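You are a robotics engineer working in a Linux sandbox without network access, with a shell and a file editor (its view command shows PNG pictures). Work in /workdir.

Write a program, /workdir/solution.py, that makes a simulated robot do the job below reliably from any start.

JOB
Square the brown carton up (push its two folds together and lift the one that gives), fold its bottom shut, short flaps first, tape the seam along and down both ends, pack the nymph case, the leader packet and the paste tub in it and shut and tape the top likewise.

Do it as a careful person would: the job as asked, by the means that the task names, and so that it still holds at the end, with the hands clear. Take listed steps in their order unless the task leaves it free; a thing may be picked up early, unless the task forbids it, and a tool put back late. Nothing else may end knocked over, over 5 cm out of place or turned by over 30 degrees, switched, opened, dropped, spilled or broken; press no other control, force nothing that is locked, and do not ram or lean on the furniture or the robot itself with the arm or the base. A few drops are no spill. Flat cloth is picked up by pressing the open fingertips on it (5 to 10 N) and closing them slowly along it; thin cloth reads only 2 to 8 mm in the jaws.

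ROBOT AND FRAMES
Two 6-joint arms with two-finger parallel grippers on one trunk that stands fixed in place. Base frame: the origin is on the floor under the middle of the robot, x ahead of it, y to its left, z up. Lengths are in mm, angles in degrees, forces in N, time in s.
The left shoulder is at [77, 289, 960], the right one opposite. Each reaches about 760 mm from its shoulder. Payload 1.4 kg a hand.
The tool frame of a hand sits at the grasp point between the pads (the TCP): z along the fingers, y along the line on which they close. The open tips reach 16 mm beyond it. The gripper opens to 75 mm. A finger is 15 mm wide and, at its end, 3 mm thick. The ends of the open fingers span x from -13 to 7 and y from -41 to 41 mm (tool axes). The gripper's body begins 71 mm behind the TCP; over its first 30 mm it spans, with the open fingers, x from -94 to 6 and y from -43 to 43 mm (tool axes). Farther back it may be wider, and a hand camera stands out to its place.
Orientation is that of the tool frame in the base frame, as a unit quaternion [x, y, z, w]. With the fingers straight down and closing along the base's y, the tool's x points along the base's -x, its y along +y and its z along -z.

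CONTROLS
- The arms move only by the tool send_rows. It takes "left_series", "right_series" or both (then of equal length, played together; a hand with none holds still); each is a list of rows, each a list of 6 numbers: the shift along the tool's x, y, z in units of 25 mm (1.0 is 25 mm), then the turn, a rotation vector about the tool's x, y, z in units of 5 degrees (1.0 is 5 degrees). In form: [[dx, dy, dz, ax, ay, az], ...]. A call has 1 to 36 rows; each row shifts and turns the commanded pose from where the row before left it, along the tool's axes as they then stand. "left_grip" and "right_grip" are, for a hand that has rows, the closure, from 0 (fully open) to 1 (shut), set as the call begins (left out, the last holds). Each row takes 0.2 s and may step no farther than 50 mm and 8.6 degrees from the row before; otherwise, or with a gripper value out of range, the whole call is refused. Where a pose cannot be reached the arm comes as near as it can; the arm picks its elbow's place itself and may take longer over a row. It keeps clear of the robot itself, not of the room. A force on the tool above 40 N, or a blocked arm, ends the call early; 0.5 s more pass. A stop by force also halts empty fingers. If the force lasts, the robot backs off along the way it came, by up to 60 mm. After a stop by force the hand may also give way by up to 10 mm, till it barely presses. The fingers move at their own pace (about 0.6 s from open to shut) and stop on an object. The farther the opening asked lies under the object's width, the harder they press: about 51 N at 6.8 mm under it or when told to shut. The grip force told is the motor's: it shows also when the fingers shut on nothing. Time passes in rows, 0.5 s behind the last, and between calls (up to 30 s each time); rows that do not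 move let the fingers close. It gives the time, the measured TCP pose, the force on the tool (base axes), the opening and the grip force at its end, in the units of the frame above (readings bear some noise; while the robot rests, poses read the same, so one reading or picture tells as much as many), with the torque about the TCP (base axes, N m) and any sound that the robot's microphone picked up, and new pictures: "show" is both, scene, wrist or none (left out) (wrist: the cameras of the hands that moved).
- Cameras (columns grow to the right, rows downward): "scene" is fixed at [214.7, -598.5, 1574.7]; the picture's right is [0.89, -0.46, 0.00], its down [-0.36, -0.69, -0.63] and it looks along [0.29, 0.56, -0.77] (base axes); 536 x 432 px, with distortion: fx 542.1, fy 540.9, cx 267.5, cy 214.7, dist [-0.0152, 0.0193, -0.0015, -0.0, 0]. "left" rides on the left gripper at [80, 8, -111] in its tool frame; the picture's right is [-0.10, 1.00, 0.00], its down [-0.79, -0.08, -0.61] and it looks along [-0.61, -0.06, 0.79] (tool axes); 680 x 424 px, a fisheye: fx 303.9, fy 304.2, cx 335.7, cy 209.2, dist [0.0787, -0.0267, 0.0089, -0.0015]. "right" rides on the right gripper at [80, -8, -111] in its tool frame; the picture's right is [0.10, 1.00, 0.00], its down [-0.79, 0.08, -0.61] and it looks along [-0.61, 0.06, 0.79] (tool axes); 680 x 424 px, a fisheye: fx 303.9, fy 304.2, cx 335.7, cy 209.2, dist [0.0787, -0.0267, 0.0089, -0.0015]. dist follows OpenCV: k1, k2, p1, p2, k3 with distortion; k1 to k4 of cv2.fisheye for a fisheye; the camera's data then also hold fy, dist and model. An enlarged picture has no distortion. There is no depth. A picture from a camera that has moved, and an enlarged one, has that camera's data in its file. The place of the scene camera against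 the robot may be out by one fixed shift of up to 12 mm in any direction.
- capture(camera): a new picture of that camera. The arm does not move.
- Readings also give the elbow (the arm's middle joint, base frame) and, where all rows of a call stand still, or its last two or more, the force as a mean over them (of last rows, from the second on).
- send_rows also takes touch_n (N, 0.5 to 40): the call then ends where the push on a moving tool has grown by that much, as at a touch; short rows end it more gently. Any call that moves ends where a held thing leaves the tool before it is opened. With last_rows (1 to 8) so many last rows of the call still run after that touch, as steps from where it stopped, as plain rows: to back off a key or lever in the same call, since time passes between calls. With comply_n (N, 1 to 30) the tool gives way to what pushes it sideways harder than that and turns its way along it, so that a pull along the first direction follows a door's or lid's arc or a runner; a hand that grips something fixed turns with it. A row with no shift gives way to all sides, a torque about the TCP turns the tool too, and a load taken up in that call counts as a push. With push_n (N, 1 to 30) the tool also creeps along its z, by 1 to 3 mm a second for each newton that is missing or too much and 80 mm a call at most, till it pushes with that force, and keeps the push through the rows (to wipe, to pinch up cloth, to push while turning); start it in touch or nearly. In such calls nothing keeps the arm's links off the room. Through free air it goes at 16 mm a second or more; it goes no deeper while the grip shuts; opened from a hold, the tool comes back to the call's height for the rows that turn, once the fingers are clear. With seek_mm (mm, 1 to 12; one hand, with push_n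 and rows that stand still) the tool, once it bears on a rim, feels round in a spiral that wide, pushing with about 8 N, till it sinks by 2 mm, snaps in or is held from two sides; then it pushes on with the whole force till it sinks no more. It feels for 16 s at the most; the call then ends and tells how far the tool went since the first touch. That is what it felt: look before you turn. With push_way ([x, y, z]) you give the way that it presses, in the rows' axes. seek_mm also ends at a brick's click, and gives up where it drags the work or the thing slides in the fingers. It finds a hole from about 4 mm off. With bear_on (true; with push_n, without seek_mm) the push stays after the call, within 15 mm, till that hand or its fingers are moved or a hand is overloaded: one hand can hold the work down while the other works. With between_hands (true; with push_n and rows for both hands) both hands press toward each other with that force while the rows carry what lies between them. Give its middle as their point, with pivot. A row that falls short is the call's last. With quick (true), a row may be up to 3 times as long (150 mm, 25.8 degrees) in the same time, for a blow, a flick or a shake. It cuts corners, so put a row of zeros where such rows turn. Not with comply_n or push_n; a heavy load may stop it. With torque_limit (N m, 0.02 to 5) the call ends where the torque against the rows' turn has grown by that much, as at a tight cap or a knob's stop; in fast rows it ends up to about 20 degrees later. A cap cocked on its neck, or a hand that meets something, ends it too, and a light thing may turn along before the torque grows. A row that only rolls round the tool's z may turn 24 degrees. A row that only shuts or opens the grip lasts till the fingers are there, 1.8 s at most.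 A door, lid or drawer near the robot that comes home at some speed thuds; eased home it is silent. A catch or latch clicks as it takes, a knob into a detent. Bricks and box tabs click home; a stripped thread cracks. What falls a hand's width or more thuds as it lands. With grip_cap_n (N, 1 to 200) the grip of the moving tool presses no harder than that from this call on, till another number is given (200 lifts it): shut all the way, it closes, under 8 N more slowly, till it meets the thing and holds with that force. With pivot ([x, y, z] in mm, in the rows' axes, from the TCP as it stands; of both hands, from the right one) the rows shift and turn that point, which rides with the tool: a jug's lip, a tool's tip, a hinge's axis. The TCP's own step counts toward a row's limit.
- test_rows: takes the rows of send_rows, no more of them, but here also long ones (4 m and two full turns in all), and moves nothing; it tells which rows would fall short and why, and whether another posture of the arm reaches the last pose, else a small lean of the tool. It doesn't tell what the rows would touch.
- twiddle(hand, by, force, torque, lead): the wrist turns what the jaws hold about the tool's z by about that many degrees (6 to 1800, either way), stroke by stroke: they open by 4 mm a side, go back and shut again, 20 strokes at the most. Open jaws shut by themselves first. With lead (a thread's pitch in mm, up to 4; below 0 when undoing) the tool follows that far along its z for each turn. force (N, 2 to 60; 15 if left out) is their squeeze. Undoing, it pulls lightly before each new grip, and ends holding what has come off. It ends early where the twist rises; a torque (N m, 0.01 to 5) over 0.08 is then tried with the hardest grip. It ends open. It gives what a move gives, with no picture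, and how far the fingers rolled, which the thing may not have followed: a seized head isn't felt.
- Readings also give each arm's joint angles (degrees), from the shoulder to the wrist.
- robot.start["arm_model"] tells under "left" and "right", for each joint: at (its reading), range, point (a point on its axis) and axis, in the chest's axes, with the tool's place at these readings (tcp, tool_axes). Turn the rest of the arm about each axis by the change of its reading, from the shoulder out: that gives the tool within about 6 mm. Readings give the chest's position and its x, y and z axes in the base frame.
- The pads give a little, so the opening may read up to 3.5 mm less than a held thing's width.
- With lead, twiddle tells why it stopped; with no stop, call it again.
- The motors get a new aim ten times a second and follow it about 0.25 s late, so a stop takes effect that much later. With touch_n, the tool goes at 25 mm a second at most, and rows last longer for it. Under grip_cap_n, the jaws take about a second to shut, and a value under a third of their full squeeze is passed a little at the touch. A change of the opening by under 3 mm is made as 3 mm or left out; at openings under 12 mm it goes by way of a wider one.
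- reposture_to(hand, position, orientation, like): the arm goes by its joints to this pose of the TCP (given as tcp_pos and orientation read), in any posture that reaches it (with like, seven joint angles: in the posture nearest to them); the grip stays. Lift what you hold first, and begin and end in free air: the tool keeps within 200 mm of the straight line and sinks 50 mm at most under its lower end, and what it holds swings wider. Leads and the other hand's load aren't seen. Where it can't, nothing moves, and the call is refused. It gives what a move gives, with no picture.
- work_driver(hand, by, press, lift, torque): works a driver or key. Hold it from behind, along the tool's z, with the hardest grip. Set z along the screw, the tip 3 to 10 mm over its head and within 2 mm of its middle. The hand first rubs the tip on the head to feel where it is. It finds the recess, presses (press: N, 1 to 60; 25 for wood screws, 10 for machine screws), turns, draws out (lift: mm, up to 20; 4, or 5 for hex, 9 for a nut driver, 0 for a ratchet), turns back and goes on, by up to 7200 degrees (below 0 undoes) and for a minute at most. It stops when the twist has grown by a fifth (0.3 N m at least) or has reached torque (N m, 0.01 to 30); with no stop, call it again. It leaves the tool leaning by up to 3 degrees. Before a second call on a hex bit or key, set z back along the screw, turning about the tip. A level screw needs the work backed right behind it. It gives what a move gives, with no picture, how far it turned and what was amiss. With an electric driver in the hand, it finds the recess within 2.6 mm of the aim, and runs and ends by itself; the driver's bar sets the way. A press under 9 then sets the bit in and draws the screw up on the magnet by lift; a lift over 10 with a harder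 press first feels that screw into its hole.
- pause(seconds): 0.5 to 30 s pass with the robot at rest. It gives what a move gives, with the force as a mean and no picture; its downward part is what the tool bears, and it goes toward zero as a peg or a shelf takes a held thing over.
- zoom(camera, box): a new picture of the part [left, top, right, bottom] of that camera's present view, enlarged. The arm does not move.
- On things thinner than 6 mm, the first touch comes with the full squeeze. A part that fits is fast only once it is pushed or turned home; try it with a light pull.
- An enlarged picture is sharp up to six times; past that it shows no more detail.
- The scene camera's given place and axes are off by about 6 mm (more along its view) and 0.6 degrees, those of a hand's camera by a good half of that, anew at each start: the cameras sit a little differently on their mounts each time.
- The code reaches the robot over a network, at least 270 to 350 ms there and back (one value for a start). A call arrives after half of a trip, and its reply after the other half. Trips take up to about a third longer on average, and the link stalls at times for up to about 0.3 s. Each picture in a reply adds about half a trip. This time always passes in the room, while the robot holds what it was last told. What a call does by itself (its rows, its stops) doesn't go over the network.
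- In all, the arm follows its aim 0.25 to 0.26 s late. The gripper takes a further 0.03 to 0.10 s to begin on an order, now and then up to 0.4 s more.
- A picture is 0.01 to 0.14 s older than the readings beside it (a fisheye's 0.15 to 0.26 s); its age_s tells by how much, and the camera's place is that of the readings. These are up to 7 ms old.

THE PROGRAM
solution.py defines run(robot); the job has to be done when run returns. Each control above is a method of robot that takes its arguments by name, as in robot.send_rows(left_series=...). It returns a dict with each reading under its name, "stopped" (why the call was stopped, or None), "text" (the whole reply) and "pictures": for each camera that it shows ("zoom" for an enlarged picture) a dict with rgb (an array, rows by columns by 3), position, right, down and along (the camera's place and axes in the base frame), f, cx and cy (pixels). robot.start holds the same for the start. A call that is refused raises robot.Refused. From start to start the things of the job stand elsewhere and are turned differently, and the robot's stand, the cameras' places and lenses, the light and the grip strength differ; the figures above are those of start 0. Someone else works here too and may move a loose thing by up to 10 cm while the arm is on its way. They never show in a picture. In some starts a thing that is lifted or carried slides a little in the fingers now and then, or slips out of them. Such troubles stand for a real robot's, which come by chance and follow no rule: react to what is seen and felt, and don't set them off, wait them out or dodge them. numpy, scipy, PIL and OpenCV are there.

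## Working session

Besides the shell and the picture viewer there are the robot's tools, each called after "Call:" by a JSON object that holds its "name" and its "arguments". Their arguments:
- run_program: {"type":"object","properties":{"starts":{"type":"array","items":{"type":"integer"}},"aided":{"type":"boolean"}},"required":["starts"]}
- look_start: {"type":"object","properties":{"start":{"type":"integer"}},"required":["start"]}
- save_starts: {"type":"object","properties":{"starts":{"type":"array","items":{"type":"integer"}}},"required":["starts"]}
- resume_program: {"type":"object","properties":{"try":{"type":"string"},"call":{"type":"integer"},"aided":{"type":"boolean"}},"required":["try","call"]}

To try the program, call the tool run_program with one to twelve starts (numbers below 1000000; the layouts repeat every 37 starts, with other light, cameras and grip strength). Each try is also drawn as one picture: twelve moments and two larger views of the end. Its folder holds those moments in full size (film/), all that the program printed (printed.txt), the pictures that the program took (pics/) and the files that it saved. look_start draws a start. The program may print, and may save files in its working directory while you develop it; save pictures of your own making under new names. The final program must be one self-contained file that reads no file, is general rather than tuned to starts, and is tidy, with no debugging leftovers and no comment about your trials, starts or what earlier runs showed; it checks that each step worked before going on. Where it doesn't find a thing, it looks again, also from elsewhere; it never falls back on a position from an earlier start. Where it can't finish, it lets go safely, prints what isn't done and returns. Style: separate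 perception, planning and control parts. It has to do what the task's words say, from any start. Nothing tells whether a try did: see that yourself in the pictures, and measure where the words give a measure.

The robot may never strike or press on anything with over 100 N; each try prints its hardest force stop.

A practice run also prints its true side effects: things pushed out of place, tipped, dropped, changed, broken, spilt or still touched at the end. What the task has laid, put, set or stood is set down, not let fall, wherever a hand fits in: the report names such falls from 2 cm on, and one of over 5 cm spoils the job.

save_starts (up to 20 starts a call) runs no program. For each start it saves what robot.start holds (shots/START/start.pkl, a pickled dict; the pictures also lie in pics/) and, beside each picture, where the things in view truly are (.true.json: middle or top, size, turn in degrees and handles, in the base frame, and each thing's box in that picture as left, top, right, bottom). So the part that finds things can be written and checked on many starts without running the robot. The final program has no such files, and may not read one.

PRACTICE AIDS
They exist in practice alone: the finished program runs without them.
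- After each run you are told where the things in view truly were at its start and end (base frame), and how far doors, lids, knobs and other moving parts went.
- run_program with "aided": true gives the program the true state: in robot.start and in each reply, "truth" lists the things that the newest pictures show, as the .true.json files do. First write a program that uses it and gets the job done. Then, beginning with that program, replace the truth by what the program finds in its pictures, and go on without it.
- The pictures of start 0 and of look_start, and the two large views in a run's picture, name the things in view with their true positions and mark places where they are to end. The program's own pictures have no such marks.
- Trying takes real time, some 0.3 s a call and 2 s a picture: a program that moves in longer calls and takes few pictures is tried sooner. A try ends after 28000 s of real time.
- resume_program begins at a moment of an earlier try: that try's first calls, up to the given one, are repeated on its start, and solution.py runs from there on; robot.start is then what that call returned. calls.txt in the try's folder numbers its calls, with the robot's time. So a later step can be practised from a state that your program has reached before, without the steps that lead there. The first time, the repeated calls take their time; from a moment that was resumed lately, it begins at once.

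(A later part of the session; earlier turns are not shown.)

View /workdir/view/a.png

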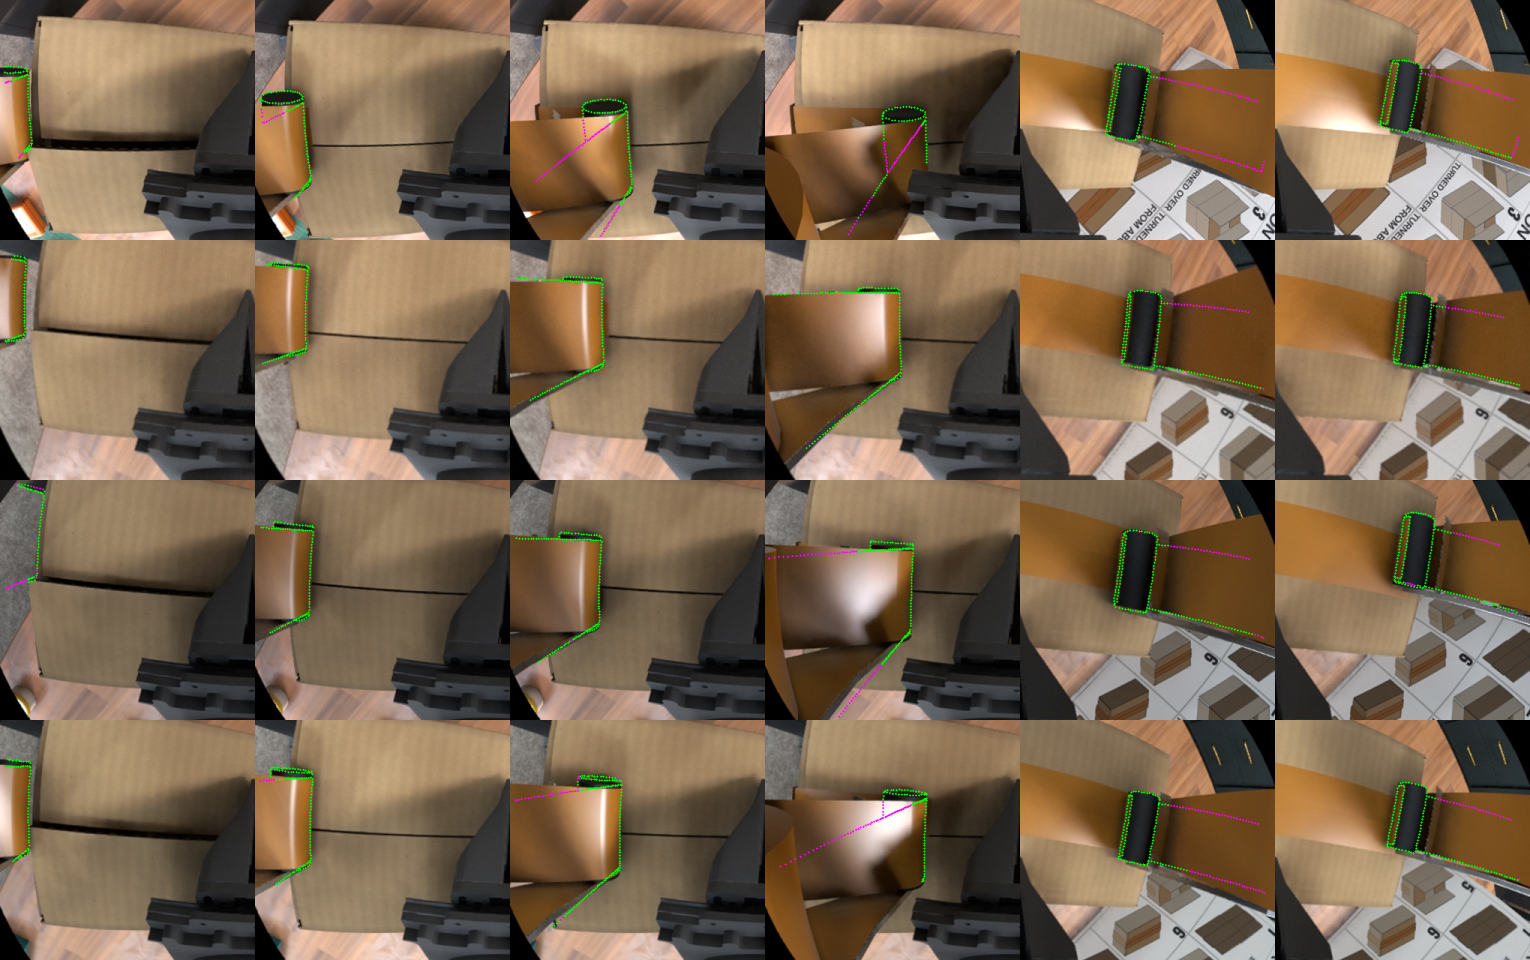

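```bash
cd /workdir && ls && wc -l dev/*.py
```

```text
__pycache__
a.py
an1.py
an2.py
an3.py
b.sh
bad.py
cal.pkl
clear.py
data.py
dev
dry.py
e1.py
ed.py
env.py
err.pkl
hs.py
k1.py
k10.py
k11.py
k12.py
k13.py
k14.py
k15.py
k16.py
k17.py
k18.py
k19.py
k2.py
k20.py
k21.py
k22.py
k23.py
k3.py
k4.py
k5.py
k6.py
k7.py
k8.py
k9.py
kin_test.py
kin_test2.py
layouts.py
lg.sh
mk.sh
montage.py
old
ortho.py
pics
pr.sh
res.py
runs
shots
sl.sh
solution.py
start0
t1.py
t10.py
t11.py
t12.py
t2.py
t3.py
t4.py
t5.py
t6.py
t7.out
t7.py
t8.py
t9.out
t9.py
t9s.py
tab.py
tab2.py
tol.py
tol2.py
view
    69 dev/base.py
   127 dev/cam.py
    15 dev/exp.py
   142 dev/eyes.py
   249 dev/fit.py
   175 dev/geo.py
   738 dev/job.py
    86 dev/log.py
    20 dev/main.py
    55 dev/mot.py
   364 dev/plan.py
     2 dev/resume.py
   158 dev/rig.py
    86 dev/shapes.py
    29 dev/sq.py
    18 dev/stub.py
    31 dev/things.py
    15 dev/x.py
  2379 total
```

```bash
cd /workdir && cat dev/geo.py dev/things.py && cat b.sh mk.sh
```

```text
import collections
import contextlib
import math

import cv2
import numpy as np
from scipy.linalg import block_diag
from scipy.spatial.transform import Rotation

# ---------------------------------------------------------------- geometry
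# Poses are 4 x 4 matrices; lengths are in mm and angles in degrees.

X, Y, Z = np.eye(3)
HANDS = ('left', 'right')
SIDE = {'left': 1.0, 'right': -1.0}


def vec(*a):
    return np.array(a, float)


def unit(v):
    return np.asarray(v, float) / np.linalg.norm(v)


def sin(deg):
    return math.sin(math.radians(deg))


def cos(deg):
    return math.cos(math.radians(deg))


def wrap(deg, period=360.0):
    return (deg + period / 2) % period - period / 2


def heading(v):
    return math.degrees(math.atan2(v[1], v[0]))


def from_rotvec(v):
    return Rotation.from_rotvec(np.radians(v)).as_matrix()


def rotvec(R):
    return np.degrees(Rotation.from_matrix(R[:3, :3]).as_rotvec())


def rot(axis, deg):
    return from_rotvec(unit(axis) * deg)


def frame(z, x):
    """The orientation with this z axis whose x axis lies nearest to the given one."""
    z = unit(z)
    x = unit(x - z * (x @ z))
    return np.column_stack([x, np.cross(z, x), z])


def pose(p=(0, 0, 0), R=np.eye(3)):
    T = np.eye(4)
    T[:3, :3], T[:3, 3] = R, p
    return T


def pos(T):
    return T[:3, 3].copy()


def inv(T):
    return pose(-T[:3, :3].T @ T[:3, 3], T[:3, :3].T)


def apply(T, points):
    return np.asarray(points, float) @ T[:3, :3].T + T[:3, 3]


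def shifted(T, v):
    return pose(pos(T) + v, T[:3, :3])


def placed(x, y, z, yaw):
    return pose((x, y, z), rot(Z, yaw))


def blend(A, B, t):
    turn = rotvec(A[:3, :3].T @ B[:3, :3])
    return pose(pos(A) + t * (pos(B) - pos(A)), A[:3, :3] @ from_rotvec(t * turn))


def gap(A, B):
    """Distance and angle between two poses."""
    return np.linalg.norm(pos(A) - pos(B)), np.linalg.norm(rotvec(A[:3, :3].T @ B[:3, :3]))


DOWN = frame(-Z, -X)
TIP = 16.0


def tip_at(p, R):
    """The tool pose that puts the fingertips at p."""
    return pose(p - TIP * R[:, 2], R)


def tip_of(T):
    return apply(T, (0, 0, TIP))


# ---------------------------------------------------------------- arm model

LIMITS = np.array([[-148, 173], [-88, 118], [2, 175], [-88, 88], [2, 178], [-118, 118]], float)
STIFFNESS = vec(300, 250, 250, 13, 13, 7)        # N m per radian
UPPER_ARM, FOREARM = 264.0, math.hypot(245, 60)
WRIST = vec(-44.0, 0, -166.3)                    # in the tool frame


def shoulder(hand):
    return vec(60, 300 * SIDE[hand], 960)


def joints(hand, T):
    """Joint angles for a tool pose, and the margin to the limits (below 0: out of reach)."""
    s = SIDE[hand]
    w = apply(T, WRIST) - shoulder(hand)
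    azimuth = heading(w)
    R = rot(Z, -azimuth) @ T[:3, :3]
    yaw = math.degrees(math.asin(np.clip(R[1, 2], -1, 1)))
    pitch = wrap(math.degrees(math.atan2(-R[2, 2], R[0, 2])) - 90) + 90
    r = math.hypot(w[0], w[1]) - 20 - 74 * cos(pitch)
    h = w[2] + 74 * sin(pitch)
    d, a, b = math.hypot(r, h), UPPER_ARM, FOREARM
    elbow = math.acos(np.clip((a * a + b * b - d * d) / (2 * a * b), -1, 1))
    lift = math.atan2(h, r) + math.acos(np.clip((a * a + d * d - b * b) / (2 * a * d), -1, 1))
    q2 = 90 - math.degrees(lift)
    q3 = 180 - math.degrees(elbow - math.atan2(60, 245))
    roll = heading((rot(Y, pitch) @ rot(Z, yaw) @ frame(X, -Z)).T @ R[:, 0])
    q = vec(-s * azimuth, q2, q3, pitch - q2 - q3 + 90, 90 + s * yaw, -s * roll)
    return q, min(np.min(q - LIMITS[:, 0]), np.min(LIMITS[:, 1] - q), a + b - d)


def forward(hand, q):
    """Tool pose for these joint angles, and the joints' centres from shoulder to wrist."""
    s = SIDE[hand]
    R = rot(Z, -s * q[0])
    points = [shoulder(hand) + R @ vec(20, 0, 0)]
    for angle, link in ((q[1], (0, 0, 264)), (q[2] - 90, (245, 0, 60)), (q[3], (74, 0, 0))):
        R = R @ rot(Y, angle)
        points.append(points[-1] + R @ vec(*link))
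    R = R @ rot(Z, s * (q[4] - 90)) @ rot(X, -s * q[5]) @ frame(X, -Z)
    return pose(points[-1] - R @ WRIST, R), points


def jacobian(hand, T):
    """How the tool turns and shifts for each degree of each joint."""
    q, _ = joints(hand, T)
    here, *moved = (forward(hand, q + 0.01 * d)[0] for d in np.vstack([np.zeros(6), np.eye(6)]))
    return np.column_stack([np.r_[rotvec(M @ inv(here)), pos(M) - pos(here)] for M in moved]) / 0.01


def loaded(hand, T, pushes):
    """The command with which the soft arm stands at T while it exerts these (force, point) pairs."""
    q, _ = joints(hand, T)
    here = forward(hand, q)[0]
    torque = np.zeros(6)
    for i in range(6):
        moved = forward(hand, q + 0.01 * np.eye(6)[i])[0]
        for force, at in pushes:
            point = apply(inv(T), at)
            torque[i] += (apply(moved, point) - apply(here, point)) @ force / 1000 / math.radians(0.01)
    return forward(hand, q + np.degrees(torque / STIFFNESS))[0] @ inv(here) @ T


def pressing(hand, T, force, at=None):
    return loaded(hand, T, [(force, tip_of(T) if at is None else at)])
# ---------------------------------------------------------------- the things of the job

TABLE = 730.0

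# The carton's frame lies in the middle of its walls: x along the seam, z to the end being worked on.
HALF_LONG, HALF_SHORT, BOARD, FLAP = 100.0, 70.0, 3.5, 70.0
SHORT_HINGE, LONG_HINGE = 42.0, 46.0
SHUT_FACE = LONG_HINGE + BOARD
ON_FLAPS, ON_BOTTOM = TABLE + LONG_HINGE + FLAP, TABLE + 48
# The flat carton's frame lies under its middle: the bottom flaps point along -x, the folds lie on y.
FOLD = HALF_LONG + HALF_SHORT
FLAT_SIZE = (2 * (LONG_HINGE + FLAP), 2 * FOLD, 11.0)

# The gun's frame lies in its roller: x from the handle to the roller, z along the roller's axis.
ROLLER, ROLLER_HALF = 12.0, 25.0
GUN_LEVEL = TABLE + 29
GUN_MIDDLE = vec(-141.5, 50.5, 0)
TAPE_ROLL = vec(-107.5, 60, 0)
GUN_WEIGHT = 5.0
ROLL_RADIUS = 54.0
GUN_OUTLINE = np.array([(x + r * cos(a), y + r * sin(a), 0) for a in range(0, 360, 30)
                        for x, y, r in ((0, 0, ROLLER), (-45, 25, 25), (*TAPE_ROLL[:2], ROLL_RADIUS))]
                       + [(u, v, 0) for u in range(-295, -160, 20) for v in (22, 45)])

CASE, PACKET, TUB = 'nymph case', 'leader packet', 'paste tub'
SIZE = {CASE: (96.0, 56.0, 26.0), PACKET: (80.0, 52.0, 28.0), TUB: (45.0, 45.0, 32.0)}


# What a hand's camera sees of its own gripper, in the tool frame; a finger's y counts from its pad.
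FINGER = [(x, y, z) for x, depth, z in ((7, 2, 16), (-13, 2, 16), (7, 23, -56), (7, 23, -75), (-60, 23, -71)) for y in (0, depth)]
PALM = [(x, y, z) for x in (-90, 6) for y in range(-42, 43, 14) for z in (-71, -100)]
#!/bin/bash
cd /workdir; python3 res.py "$@" && ./mk.sh geo things log ${EYES:-stub} plan rig job $EXP resume main
#!/bin/bash
cd /workdir; for f in "$@"; do cat dev/$f.py; echo; done > solution.py; python3 -m py_compile solution.py
```

```bash
cd /workdir && cat dev/rig.py dev/log.py dev/stub.py dev/main.py dev/resume.py
```

```text
# ---------------------------------------------------------------- control: moving the arms

class Stuck(Exception):
    """A step could not be done."""


class Dropped(Stuck):
    """A thing has left the fingers."""


class Rig:
    """Moves the arms along paths of absolute poses, trimmed for the sag of the soft joints."""

    def __init__(self, robot):
        self.robot = robot
        self.last = robot.start
        self.sent = {h: self.pose(h) for h in HANDS}
        self.trim = {h: np.eye(4) for h in HANDS}
        self.heard = ''

    def pose(self, hand):
        R = Rotation.from_quat(self.last[hand + '_orientation']).as_matrix()
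        return pose(self.last[hand + '_tcp_pos'], R)

    def width(self, hand):
        return self.last[hand + '_gripper_width']

    def tip(self, hand, T):
        """Where the fingertips are in the frame T."""
        return apply(inv(T), tip_of(self.pose(hand)))

    def trimmed(self, hand, T):
        return pose(pos(T) + pos(self.trim[hand]), self.trim[hand][:3, :3] @ T[:3, :3])

    def aim(self, hand):
        """The pose last asked of the hand."""
        T, trim = self.sent[hand], self.trim[hand]
        return pose(pos(T) - pos(trim), trim[:3, :3].T @ T[:3, :3])

    def note(self, reply):
        self.last = reply
        self.heard += str(reply.get('heard', ''))

    def listen(self):
        """The sounds since the last time."""
        heard, self.heard = self.heard, ''
        return heard

    def view(self, hand):
        reply = self.robot.capture(camera=hand)
        self.seen(hand, reply)  #DEV
        return View(reply['pictures'][hand], self.pose(hand), hand, self.width(hand))

    def wait(self, seconds):
        self.note(self.robot.pause(seconds=seconds))

    def send(self, paths, grips=None, **options):
        """Plays one row for each commanded pose; returns why it stopped, if it did."""
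        args = {h + '_grip': float(g) for h, g in (grips or {}).items()}
        for hand, path in paths.items():
            steps = [inv(A) @ B for A, B in zip([self.sent[hand]] + path, path)]
            args[hand + '_series'] = [np.r_[pos(S) / 25, rotvec(S) / 5].tolist() for S in steps]
        lag = {h: pos(self.pose(h)) - pos(self.sent[h]) for h in paths}
        self.note(self.robot.send_rows(**args, **options))
        stopped = self.last['stopped'] or next((k for k in self.last if 'out of reach' in k), None)
        for hand, path in paths.items():
            if 'is now the measured one' in (stopped or ''):
                self.sent[hand] = self.pose(hand)
            elif stopped:
                path = [self.sent[hand]] + path
                fine = [blend(A, B, t) for A, B in zip(path, path[1:]) for t in np.linspace(0, 1, 11)]
                here = shifted(self.pose(hand), -lag[hand])
                self.sent[hand] = min(fine, key=lambda T: np.hypot(*gap(T, here)))
            else:
                self.sent[hand] = path[-1]
        trace(self, paths)  #DEV
        arrived = all(np.hypot(*gap(self.sent[h], path[-1])) < 9 for h, path in paths.items())
        return None if arrived and not self.last['stopped'] else stopped

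    def follow(self, paths, grips=None, step=35.0, turn=8.0, **options):
        """Moves the hands together through their lists of poses."""
        paths = {h: [self.trimmed(h, T) for T in path] for h, path in paths.items()}
        rows = {h: [] for h in paths}
        before = {h: self.sent[h] for h in paths}
        for k in range(max(map(len, paths.values()))):
            goal = {h: path[min(k, len(path) - 1)] for h, path in paths.items()}
            gaps = [gap(before[h], goal[h]) for h in paths]
            n = max(1, math.ceil(max(max(d / step, a / turn) for d, a in gaps)))
            for h in paths:
                rows[h] += [blend(before[h], goal[h], (i + 1) / n) for i in range(n)]
            before = goal
        for i in range(0, len(next(iter(rows.values()))), 36):
            stopped = self.send({h: r[i:i + 36] for h, r in rows.items()}, grips, **options)
            if stopped:
                return stopped
        return None

    def move(self, goals, grips=None, **options):
        return self.follow({h: [T] for h, T in goals.items()}, grips, **options)

    def travel(self, goals, grips=None, **options):
        """Moves through free air by the joints, so that none of them runs into its limit."""
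        goals = {h: reachable(h, T, 4) for h, T in goals.items()}
        if not self.follow({h: by_joints(h, self.aim(h), T) for h, T in goals.items()}, grips, **options):
            return
        for hand, T in goals.items():
            if gap(self.aim(hand), T)[0] > 25:
                self.lift(hand, 50)
                self.go(hand, *by_joints(hand, self.aim(hand), T), **options)
                if gap(self.aim(hand), T)[0] > 25:
                    raise Stuck(f'the way of the {hand} hand is blocked')

    def go(self, hand, *path, grip=None, **options):
        return self.follow({hand: list(path)}, None if grip is None else {hand: grip}, **options)

    def nudge(self, hand, v, **options):
        return self.go(hand, shifted(self.aim(hand), v), **options)

    def lift(self, hand, height, **options):
        return self.go(hand, reachable(hand, up(self.aim(hand), height), 4), **options)

    def settle(self, goals, within=2.0, tries=2, **options):
        """Goes to poses in free air and trims the commands till the readings agree."""
        if any(np.hypot(*gap(self.aim(h), T)) > 0.5 for h, T in goals.items()):
            if self.move(goals, **options):
                return False
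        for _ in range(tries):
            off = {h: T for h, T in goals.items()
                   if np.hypot(*gap(self.pose(h), T)) > within and np.linalg.norm(self.last[h + '_force']) < 10}
            if not off:
                break
            for h in off:
                here, sent = self.pose(h), self.sent[h]
                lead = pose(np.clip(pos(sent) - pos(here), -30, 30), sent[:3, :3] @ here[:3, :3].T)
                self.trim[h] = blend(self.trim[h], lead, 0.9)
            self.move(off)
        return True

    def drag(self, paths):
        """Draws a thing along under the fingertips, till the readings say that they have arrived."""
        for hand, path in paths.items():
            self.touch(hand, pos(path[0]) - 8 * Z - pos(self.aim(hand)))
            paths[hand] = [up(T, np.clip(self.aim(hand)[2, 3] - path[0][2, 3], -8, 8)) for T in path]
        self.follow({h: dragging(h, path) for h, path in paths.items()}, step=10)
        for _ in range(2):
            short = {h: (tip_of(path[-1]) - tip_of(self.pose(h))) * (1, 1, 0) for h, path in paths.items()}
            if max(map(np.linalg.norm, short.values())) > 6:
                self.move({h: shifted(self.aim(h), short[h]) for h in paths}, step=8)
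        self.follow({h: [up(path[-1], 8), up(path[-1], 90)] for h, path in paths.items()}, step=20)

    def touch(self, hand, v, newtons=3.0):
        """Moves by v at most, till the hand meets something."""
        return bool(self.nudge(hand, v, step=10, touch_n=newtons))

    def grip(self, hand, closure, newtons=200):
        self.send({hand: [self.sent[hand]]}, {hand: closure}, grip_cap_n=newtons)
        return self.width(hand)

import builtins, pickle
np.set_printoptions(precision=1, suppress=True, linewidth=200)
_LOG = open('log.txt', 'w'); _REC = open('rec.pkl', 'wb'); SEEN=[]; _N=[0]
def log(*a): builtins.print(*a, file=_LOG, flush=True)
def I(v): return ','.join(str(int(round(x))) for x in v)
def dump(*a): pickle.dump(a,_REC); _REC.flush()
def trace(g, hands):
    import sys
    r = g.last; s = ''; f=sys._getframe(1)
    while f.f_locals.get('self') is g: f=f.f_back
    dump('move',dict(g.sent),{k:v for k,v in r.items() if k not in('pictures','text','truth')},f.f_code.co_name,f.f_lineno,dict(g.trim))
    for h in hands:
        P, A = g.pose(h), g.aim(h)
        s += f" {h[0]} {I(pos(P))} d{I(pos(P)-pos(A))} r{I(rotvec(P@inv(A)))} F{I(r[h+'_force'])} w{g.width(h):.0f} m{joints(h,g.sent[h])[1]:.0f}"
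    st = str(r['stopped'] or '')
    st = ('touch' if 'changed by as much' in st else '!STOP '+st[:110]) if st else ''
    extra = ['!'+l[:12]+l[-90:] for l in r['text'].split('\n') if any(k in l for k in ('fell short', 'falls short', 'out of reach'))]
    log(f"#{r['clock']:.0f} {f.f_code.co_name}{s} {st} {' '.join(extra)[:150]} {r.get('heard','')}")
def seen(g,hand,reply):
    T={t['name']:t for t in reply.get('truth',[])}; SEEN.append(T); _N[0]=g
    dump('view',hand,g.pose(hand),g.width(hand),T,g.last['clock'],{h:g.pose(h) for h in HANDS})
def merged(views):
    T={}
    for v in views: T.update(SEEN[v.id])
    return T
def record(fn,views,args,res):
    dump('call',fn,[v.id for v in views],args,tuple(res) if isinstance(res,tuple) else res)
    log('  >',fn,args[0] if fn=='find_item' else '',show(res)); return res
def show(r):
    if r is None: return 'None'
    if isinstance(r,tuple): return show(r[0])+f' sh{r[1]:.0f} S{I(r[2])} L{I(r[3])}'
    if r.shape==(4,4):
        k=0 if abs(r[2,0])<0.7 else 1
        return I(pos(r))+f' yaw{heading(r[:3,k]):.0f}'
    return I(r)
def true_flat(views):
    T=merged(views)
    if 'brown carton' in T:
        t=T['brown carton']; return placed(*t['centre'][:2],TABLE,t['yaw']+90)@pose((0,-70,0))
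    for n,y in (('brown carton back wall',-70),('brown carton left wall',100)):
        if n in T:
            t=T[n]; return placed(*t['centre'][:2],TABLE,heading(t['axis'])+180)@pose((0,-y,0))
def true_gun(views,guess):
    t=merged(views).get('red tape gun')
    if t is None and guess is not None:
        r=_N[0].robot.capture(camera='scene'); dump('skip'); t={t['name']:t for t in r.get('truth',[])}.get('red tape gun')
        if t is None: log('  gun not listed'); return guess
    return None if t is None else placed(*t['centre'],t['yaw'])@pose(-GUN_MIDDLE)
def true_item(views,name,guess):
    t=merged(views).get(name)
    if t is None: return None
    yaw=t['yaw']
    if guess is not None: yaw=heading(guess[:3,0])+(0 if name==TUB else wrap(yaw-heading(guess[:3,0]),180))
    return placed(*t['centre'],yaw)
def true_carton(views,guess):
    T={k.replace('brown carton','c'):v for k,v in merged(views).items()}
    ws=[k for k in ('c left wall','c right wall','c back wall') if k in T]
    if not ws: return None
    w=T[ws[0]]['now']; w=180-w if 'back' in ws[0] else w
    if w<45: return None
    loc={'c':(70*cos(w),72*sin(w),0),'c back wall':(-70*cos(w),-72*sin(w),0),'c left wall':(102,0,0),'c right wall':(-102,0,0)}
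    ks=[k for k in loc if k in T]
    if len(ks)<2: return None
    A=np.array([loc[k] for k in ks],float); B=np.array([T[k]['centre'] for k in ks])
    R=Rotation.align_vectors(np.vstack([B-B.mean(0),150*vec(*T[ws[0]]['axis'])]),np.vstack([A-A.mean(0),150*Z]))[0].as_matrix()
    K=pose(B.mean(0)-R@A.mean(0),R); e='bottom'; sh=90-w; names=('left','right')
    if K[:3,2]@guess.pose[:3,2]<0: K=K@pose(R=rot(Y,180)); e='top'; sh=-sh; names=names[::-1]
    f=lambda n,d: T.get(f'c {n} {e} flap',{'now':d})['now']
    tilt=np.linalg.norm(rotvec(rot(Z,-heading((K[:3,:3]@guess.pose[:3,:3].T)[:,0]))@K[:3,:3]@guess.pose[:3,:3].T))
    if tilt>3: log('  ! tilt',round(tilt))
    if tilt>25: return None
    return Carton(K,sh,tuple(f(n,d) for n,d in zip(names,guess.shorts)),tuple(f(n,d) for n,d in zip(('front','back'),guess.longs)),guess.legs)
def true_roller(view,carton,guess):
    g=_N[0]; t=SEEN[view.id].get('red tape gun')
    if t is None:
        r=g.robot.capture(camera='left'); dump('skip'); t={t['name']:t for t in r.get('truth',[])}.get('red tape gun')
    if t is None: return None
    U=g.pose('left')@inv(TAPING_GRASP)
    a=unit(apply(U,(-235.5,33.5,0))-apply(U,GUN_MIDDLE)); b=unit(vec(*t['handles'][0])-vec(*t['centre']))
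    R=from_rotvec(np.degrees(np.cross(a,b)))@U[:3,:3]
    log('   guess',I(guess))
    return apply(inv(carton.pose),vec(*t['centre'])-R@GUN_MIDDLE)
def snap(g,tag,cam='scene'):
    r=g.robot.capture(camera=cam); dump('skip'); T={t['name'].replace('brown carton','c'):t for t in r.get('truth',[])}
    f=lambda n: '%.0f'%T[n]['now'] if n in T else '-'
    log('  snap',tag,'w',f('c left wall'),f('c right wall'),*[e[0]+' '+'/'.join(f(f'c {n} {e} flap') for n in ('left','right','front','back')) for e in ('bottom','top')],*[I(T[k]['centre']) for k in ('c left wall','c right wall') if k in T])
from collections import namedtuple
class Carton(namedtuple('Carton','pose shear shorts longs legs',defaults=(0.0,(0.0,0.0),(0.0,0.0),0.0))):
    def offset(self): return -HALF_SHORT*sin(self.shear)
class View:
    def __init__(s,pic,tcp,hand,width): s.pic,s.tcp,s.hand,s.width=pic,tcp,hand,width; s.id=len(SEEN)-1
def find_flat(views): return record('find_flat',views,(),true_flat(views))
def find_gun(views,guess=None): return record('find_gun',views,(guess,),true_gun(views,guess))
def find_item(views,name,guess=None): return record('find_item',views,(name,guess),true_item(views,name,guess))
def fit_carton(views,guess,steady=False): return record('fit_carton',views,(tuple(guess),steady),true_carton(views,guess))
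def find_roller(view,carton,guess): return record('find_roller',[view],(tuple(carton),guess),true_roller(view,carton,guess))
class Ground:
    def __init__(s,views,loose):
        record('Ground',views,(loose,),None); t=merged(views)['scrap tray']['centre']
        s.tray=vec(*t[:2]); s.edge=t[0]-185; s.back=merged(views).get('carton leaflet',{'centre':[t[0]+230]})['centre'][0]-120
    def room(s,P):
        q=np.abs(P-s.tray)-(42,52)
        r=np.abs(P-s.tray+(0,200))-(55,55)
        return min((P[:,0]-s.edge).min(),np.linalg.norm(np.maximum(q,0),axis=1).min(),np.linalg.norm(np.maximum(r,0),axis=1).min(),(P[:,1]-(s.tray[1]-340)).min(),(s.tray[0]+np.where(P[:,1]<s.tray[1]+20,70,330)-P[:,0]).min())
Rig.seen=seen
def run(robot):
    import traceback
    job=Job(robot); steps=job.steps(); first=0
    if STATE:
        S=pickle.loads(bytes.fromhex(STATE)); first=S['k']
        job.rig.sent,job.rig.trim=S['sent'],S['trim']; job.gun.home,job.gun.ready=S['home'],S.get('ready')
        for k,v in S['bench'].items(): setattr(job.bench,k,v)
        if job.bench.carton is not None: job.bench.carton=Carton(*job.bench.carton)
        job.bench.ground=Ground.__new__(Ground); job.bench.ground.__dict__=S['ground']
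    if 'experiment' in globals(): steps[first]=('exp',lambda: experiment(job))
    for k,(name,step) in list(enumerate(steps))[first:LAST]:
        b=job.bench
        if k:
            job.rig.wait(0.5)
            dump('state',dict(k=k,clock=job.rig.last['clock'],sent=job.rig.sent,trim=job.rig.trim,home=job.gun.home,ready=job.gun.ready,ground=b.ground.__dict__,bench=dict(flat=b.flat,gun=b.gun,carton=None if b.carton is None else tuple(b.carton),spot=b.spot,items=b.items)))
        log('==',k,name)
        try: step()
        except Exception: log('!!',traceback.format_exc()[-600:]); print('failed',name); return
    log('== done')
STATE='800495d2080000000000007d94288c016b944b048c05636c6f636b94474072dccccccccccd8c0473656e74947d94288c046c656674948c166e756d70792e5f636f72652e6d756c74696172726179948c0c5f7265636f6e7374727563749493948c056e756d7079948c076e6461727261799493944b0085944301629487945294284b014b044b04869468098c0564747970659493948c02663894898887945294284b038c013c944e4e4e4affffffff4affffffff4b00749462894380e78eb454b62feebfa1c93281f425913f7fcc40f07836d53fa00dbaf2b0d57940c5feb856df598e3f55b229c3d0feef3f15aa43c9191481bf90aacc768c6376407034ffa7f937d5bfb0c7f92af23368bfa58259bfa030eebffc26578d03b08d40000000000000000000000000000000000000000000000000000000000000f03f947494628c057269676874946808680b4b008594680d87945294284b014b044b0486946815894380a839d2ea4adfdbbfb61e8118a80becbf06e22a06f54cca3fde29241ce2f97640b279a5e0702de9bf10e5000bded0de3f23cb2f3aa4b6d83ff29c2540f0b45fc04b8c8068c4fddbbf5792a13c99a27a3f7c77a867bfc6ecbf81172f4b76b89040000000000000000000000000000000000000000000000000000000000000f03f94749462758c047472696d947d942868056808680b4b008594680d87945294284b014b044b0486946815894380911c7e0b50f8ef3f685d3e8878dc9dbf4b09df6e6c65a0bffeaf1e048c6e1440dfe53529a5fd9d3f1bc86d956ffcef3f2aced5f373966c3f4cedae73d618ed3fd9c621464256a03f1766161e431f72bf1b23b99bbffbef3fd05f87512852cbbf000000000000000000000000000000000000000000000000000000000000f03f94749462681a6808680b4b008594680d87945294284b014b044b0486946815894380fcc8a0c435ffef3fa8a8cd8e69178c3f1d0c3907c7c761bf48605bf7e6cbe4bf0f025182312a8cbfa0bdb330fafdef3fa274a5ef65df91bf2095fe6a9533ed3ff634d6722ba15f3f5ed8371cc8e6913fdfcf859abbfeef3f4c1e45e83c9cfabf000000000000000000000000000000000000000000000000000000000000f03f94749462758c04686f6d65946808680b4b008594680d87945294284b014b044b0486946815894380000000000000f03f0000000000000000000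00000000000000000000000bc85400000000000000000000000000000f03f0000000000000000000000000088704000000000000000000000000000000000000000000000f03f0000000000b88740000000000000000000000000000000000000000000000000000000000000f03f947494628c057265616479946808680b4b008594680d87945294284b014b044b048694681589438089fd878d12bad63f6d9f728917eaed3f0000000000000000380e00bf4f7880406d9f728917eaedbf89fd878d12bad63f00000000000000001f7b11a941396a4000000000000000000000000000000000000000000000f03f0000000000b88740000000000000000000000000000000000000000000000000000000000000f03f947494628c0667726f756e64947d94288c0474726179946808680b4b008594680d87945294284b014b028594681589431000000000008081400000000000707cc0947494628c0465646765944740777000000000008c046261636b94474084f00000000000758c0562656e6368947d94288c04666c6174944e8c0367756e946808680b4b008594680d87945294284b014b044b04869468158943803ed3ce1f80efd63f05b8ff0ee4dfed3f0000000000000000c53df58a818c804005b8ff0ee4dfedbf3ed3ce1f80efd63f00000000000000007381920ea099694000000000000000000000000000000000000000000000f03f0000000000b88740000000000000000000000000000000000000000000000000000000000000f03f947494628c06636172746f6e94286808680b4b008594680d87945294284b014b044b04869468158943806a80d584655ce83f4eb87df6e4bfe4bf00000000000000000000000000a87c404eb87df6e4bfe43f6a80d584655ce83f0000000000000000000000000000304000000000000000000000000000000000000000000000f03f0000000000708a40000000000000000000000000000000000000000000000000000000000000f03f94749462474022333333333330478000000000000000473fb999999999999a8694473ff199999999999a47c012cccccccccccd869447000000000000000074948c0473706f74946808680b4b008594680d87945294284b014b03859468158943180000000000007c400000000000003640f2f33bcf6d303c40947494628c056974656d73947d94288c0a6e796d70682063617365946808680b4b008594680d87945294284b014b044b0486946815894380db2faea863d6eabf1f7770d7ae6de13f000000000000000000000000004080401f7770d7ae6de1bfdb2faea863d6eabf000000000000000000000000002074c000000000000000000000000000000000000000000000f03f0000000000388740000000000000000000000000000000000000000000000000000000000000f03f947494628c0d6c6561646572207061636b6574946808680b4b008594680d87945294284b014b044b048694681589438002de442b2e0edd3f6b2c3d1d2083ec3f00000000000000000000000000407c406b2c3d1d2083ecbf02de442b2e0edd3f00000000000000000000000000607ac000000000000000000000000000000000ffffffffffffef3f0000000000408740000000000000000000000000000000000000000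000000000000000000000f03f947494628c09706173746520747562946808680b4b008594680d87945294284b014b044b048694681589438000de442b2e0eddbf6d2c3d1d2083ecbf00000000000000000000000000807b406d2c3d1d2083ec3f00de442b2e0eddbf00000000000000000000000000d080c000000000000000000000000000000000000000000000f03f0000000000508740000000000000000000000000000000000000000000000000000000000000f03f947494627575752e'
LAST=9
```

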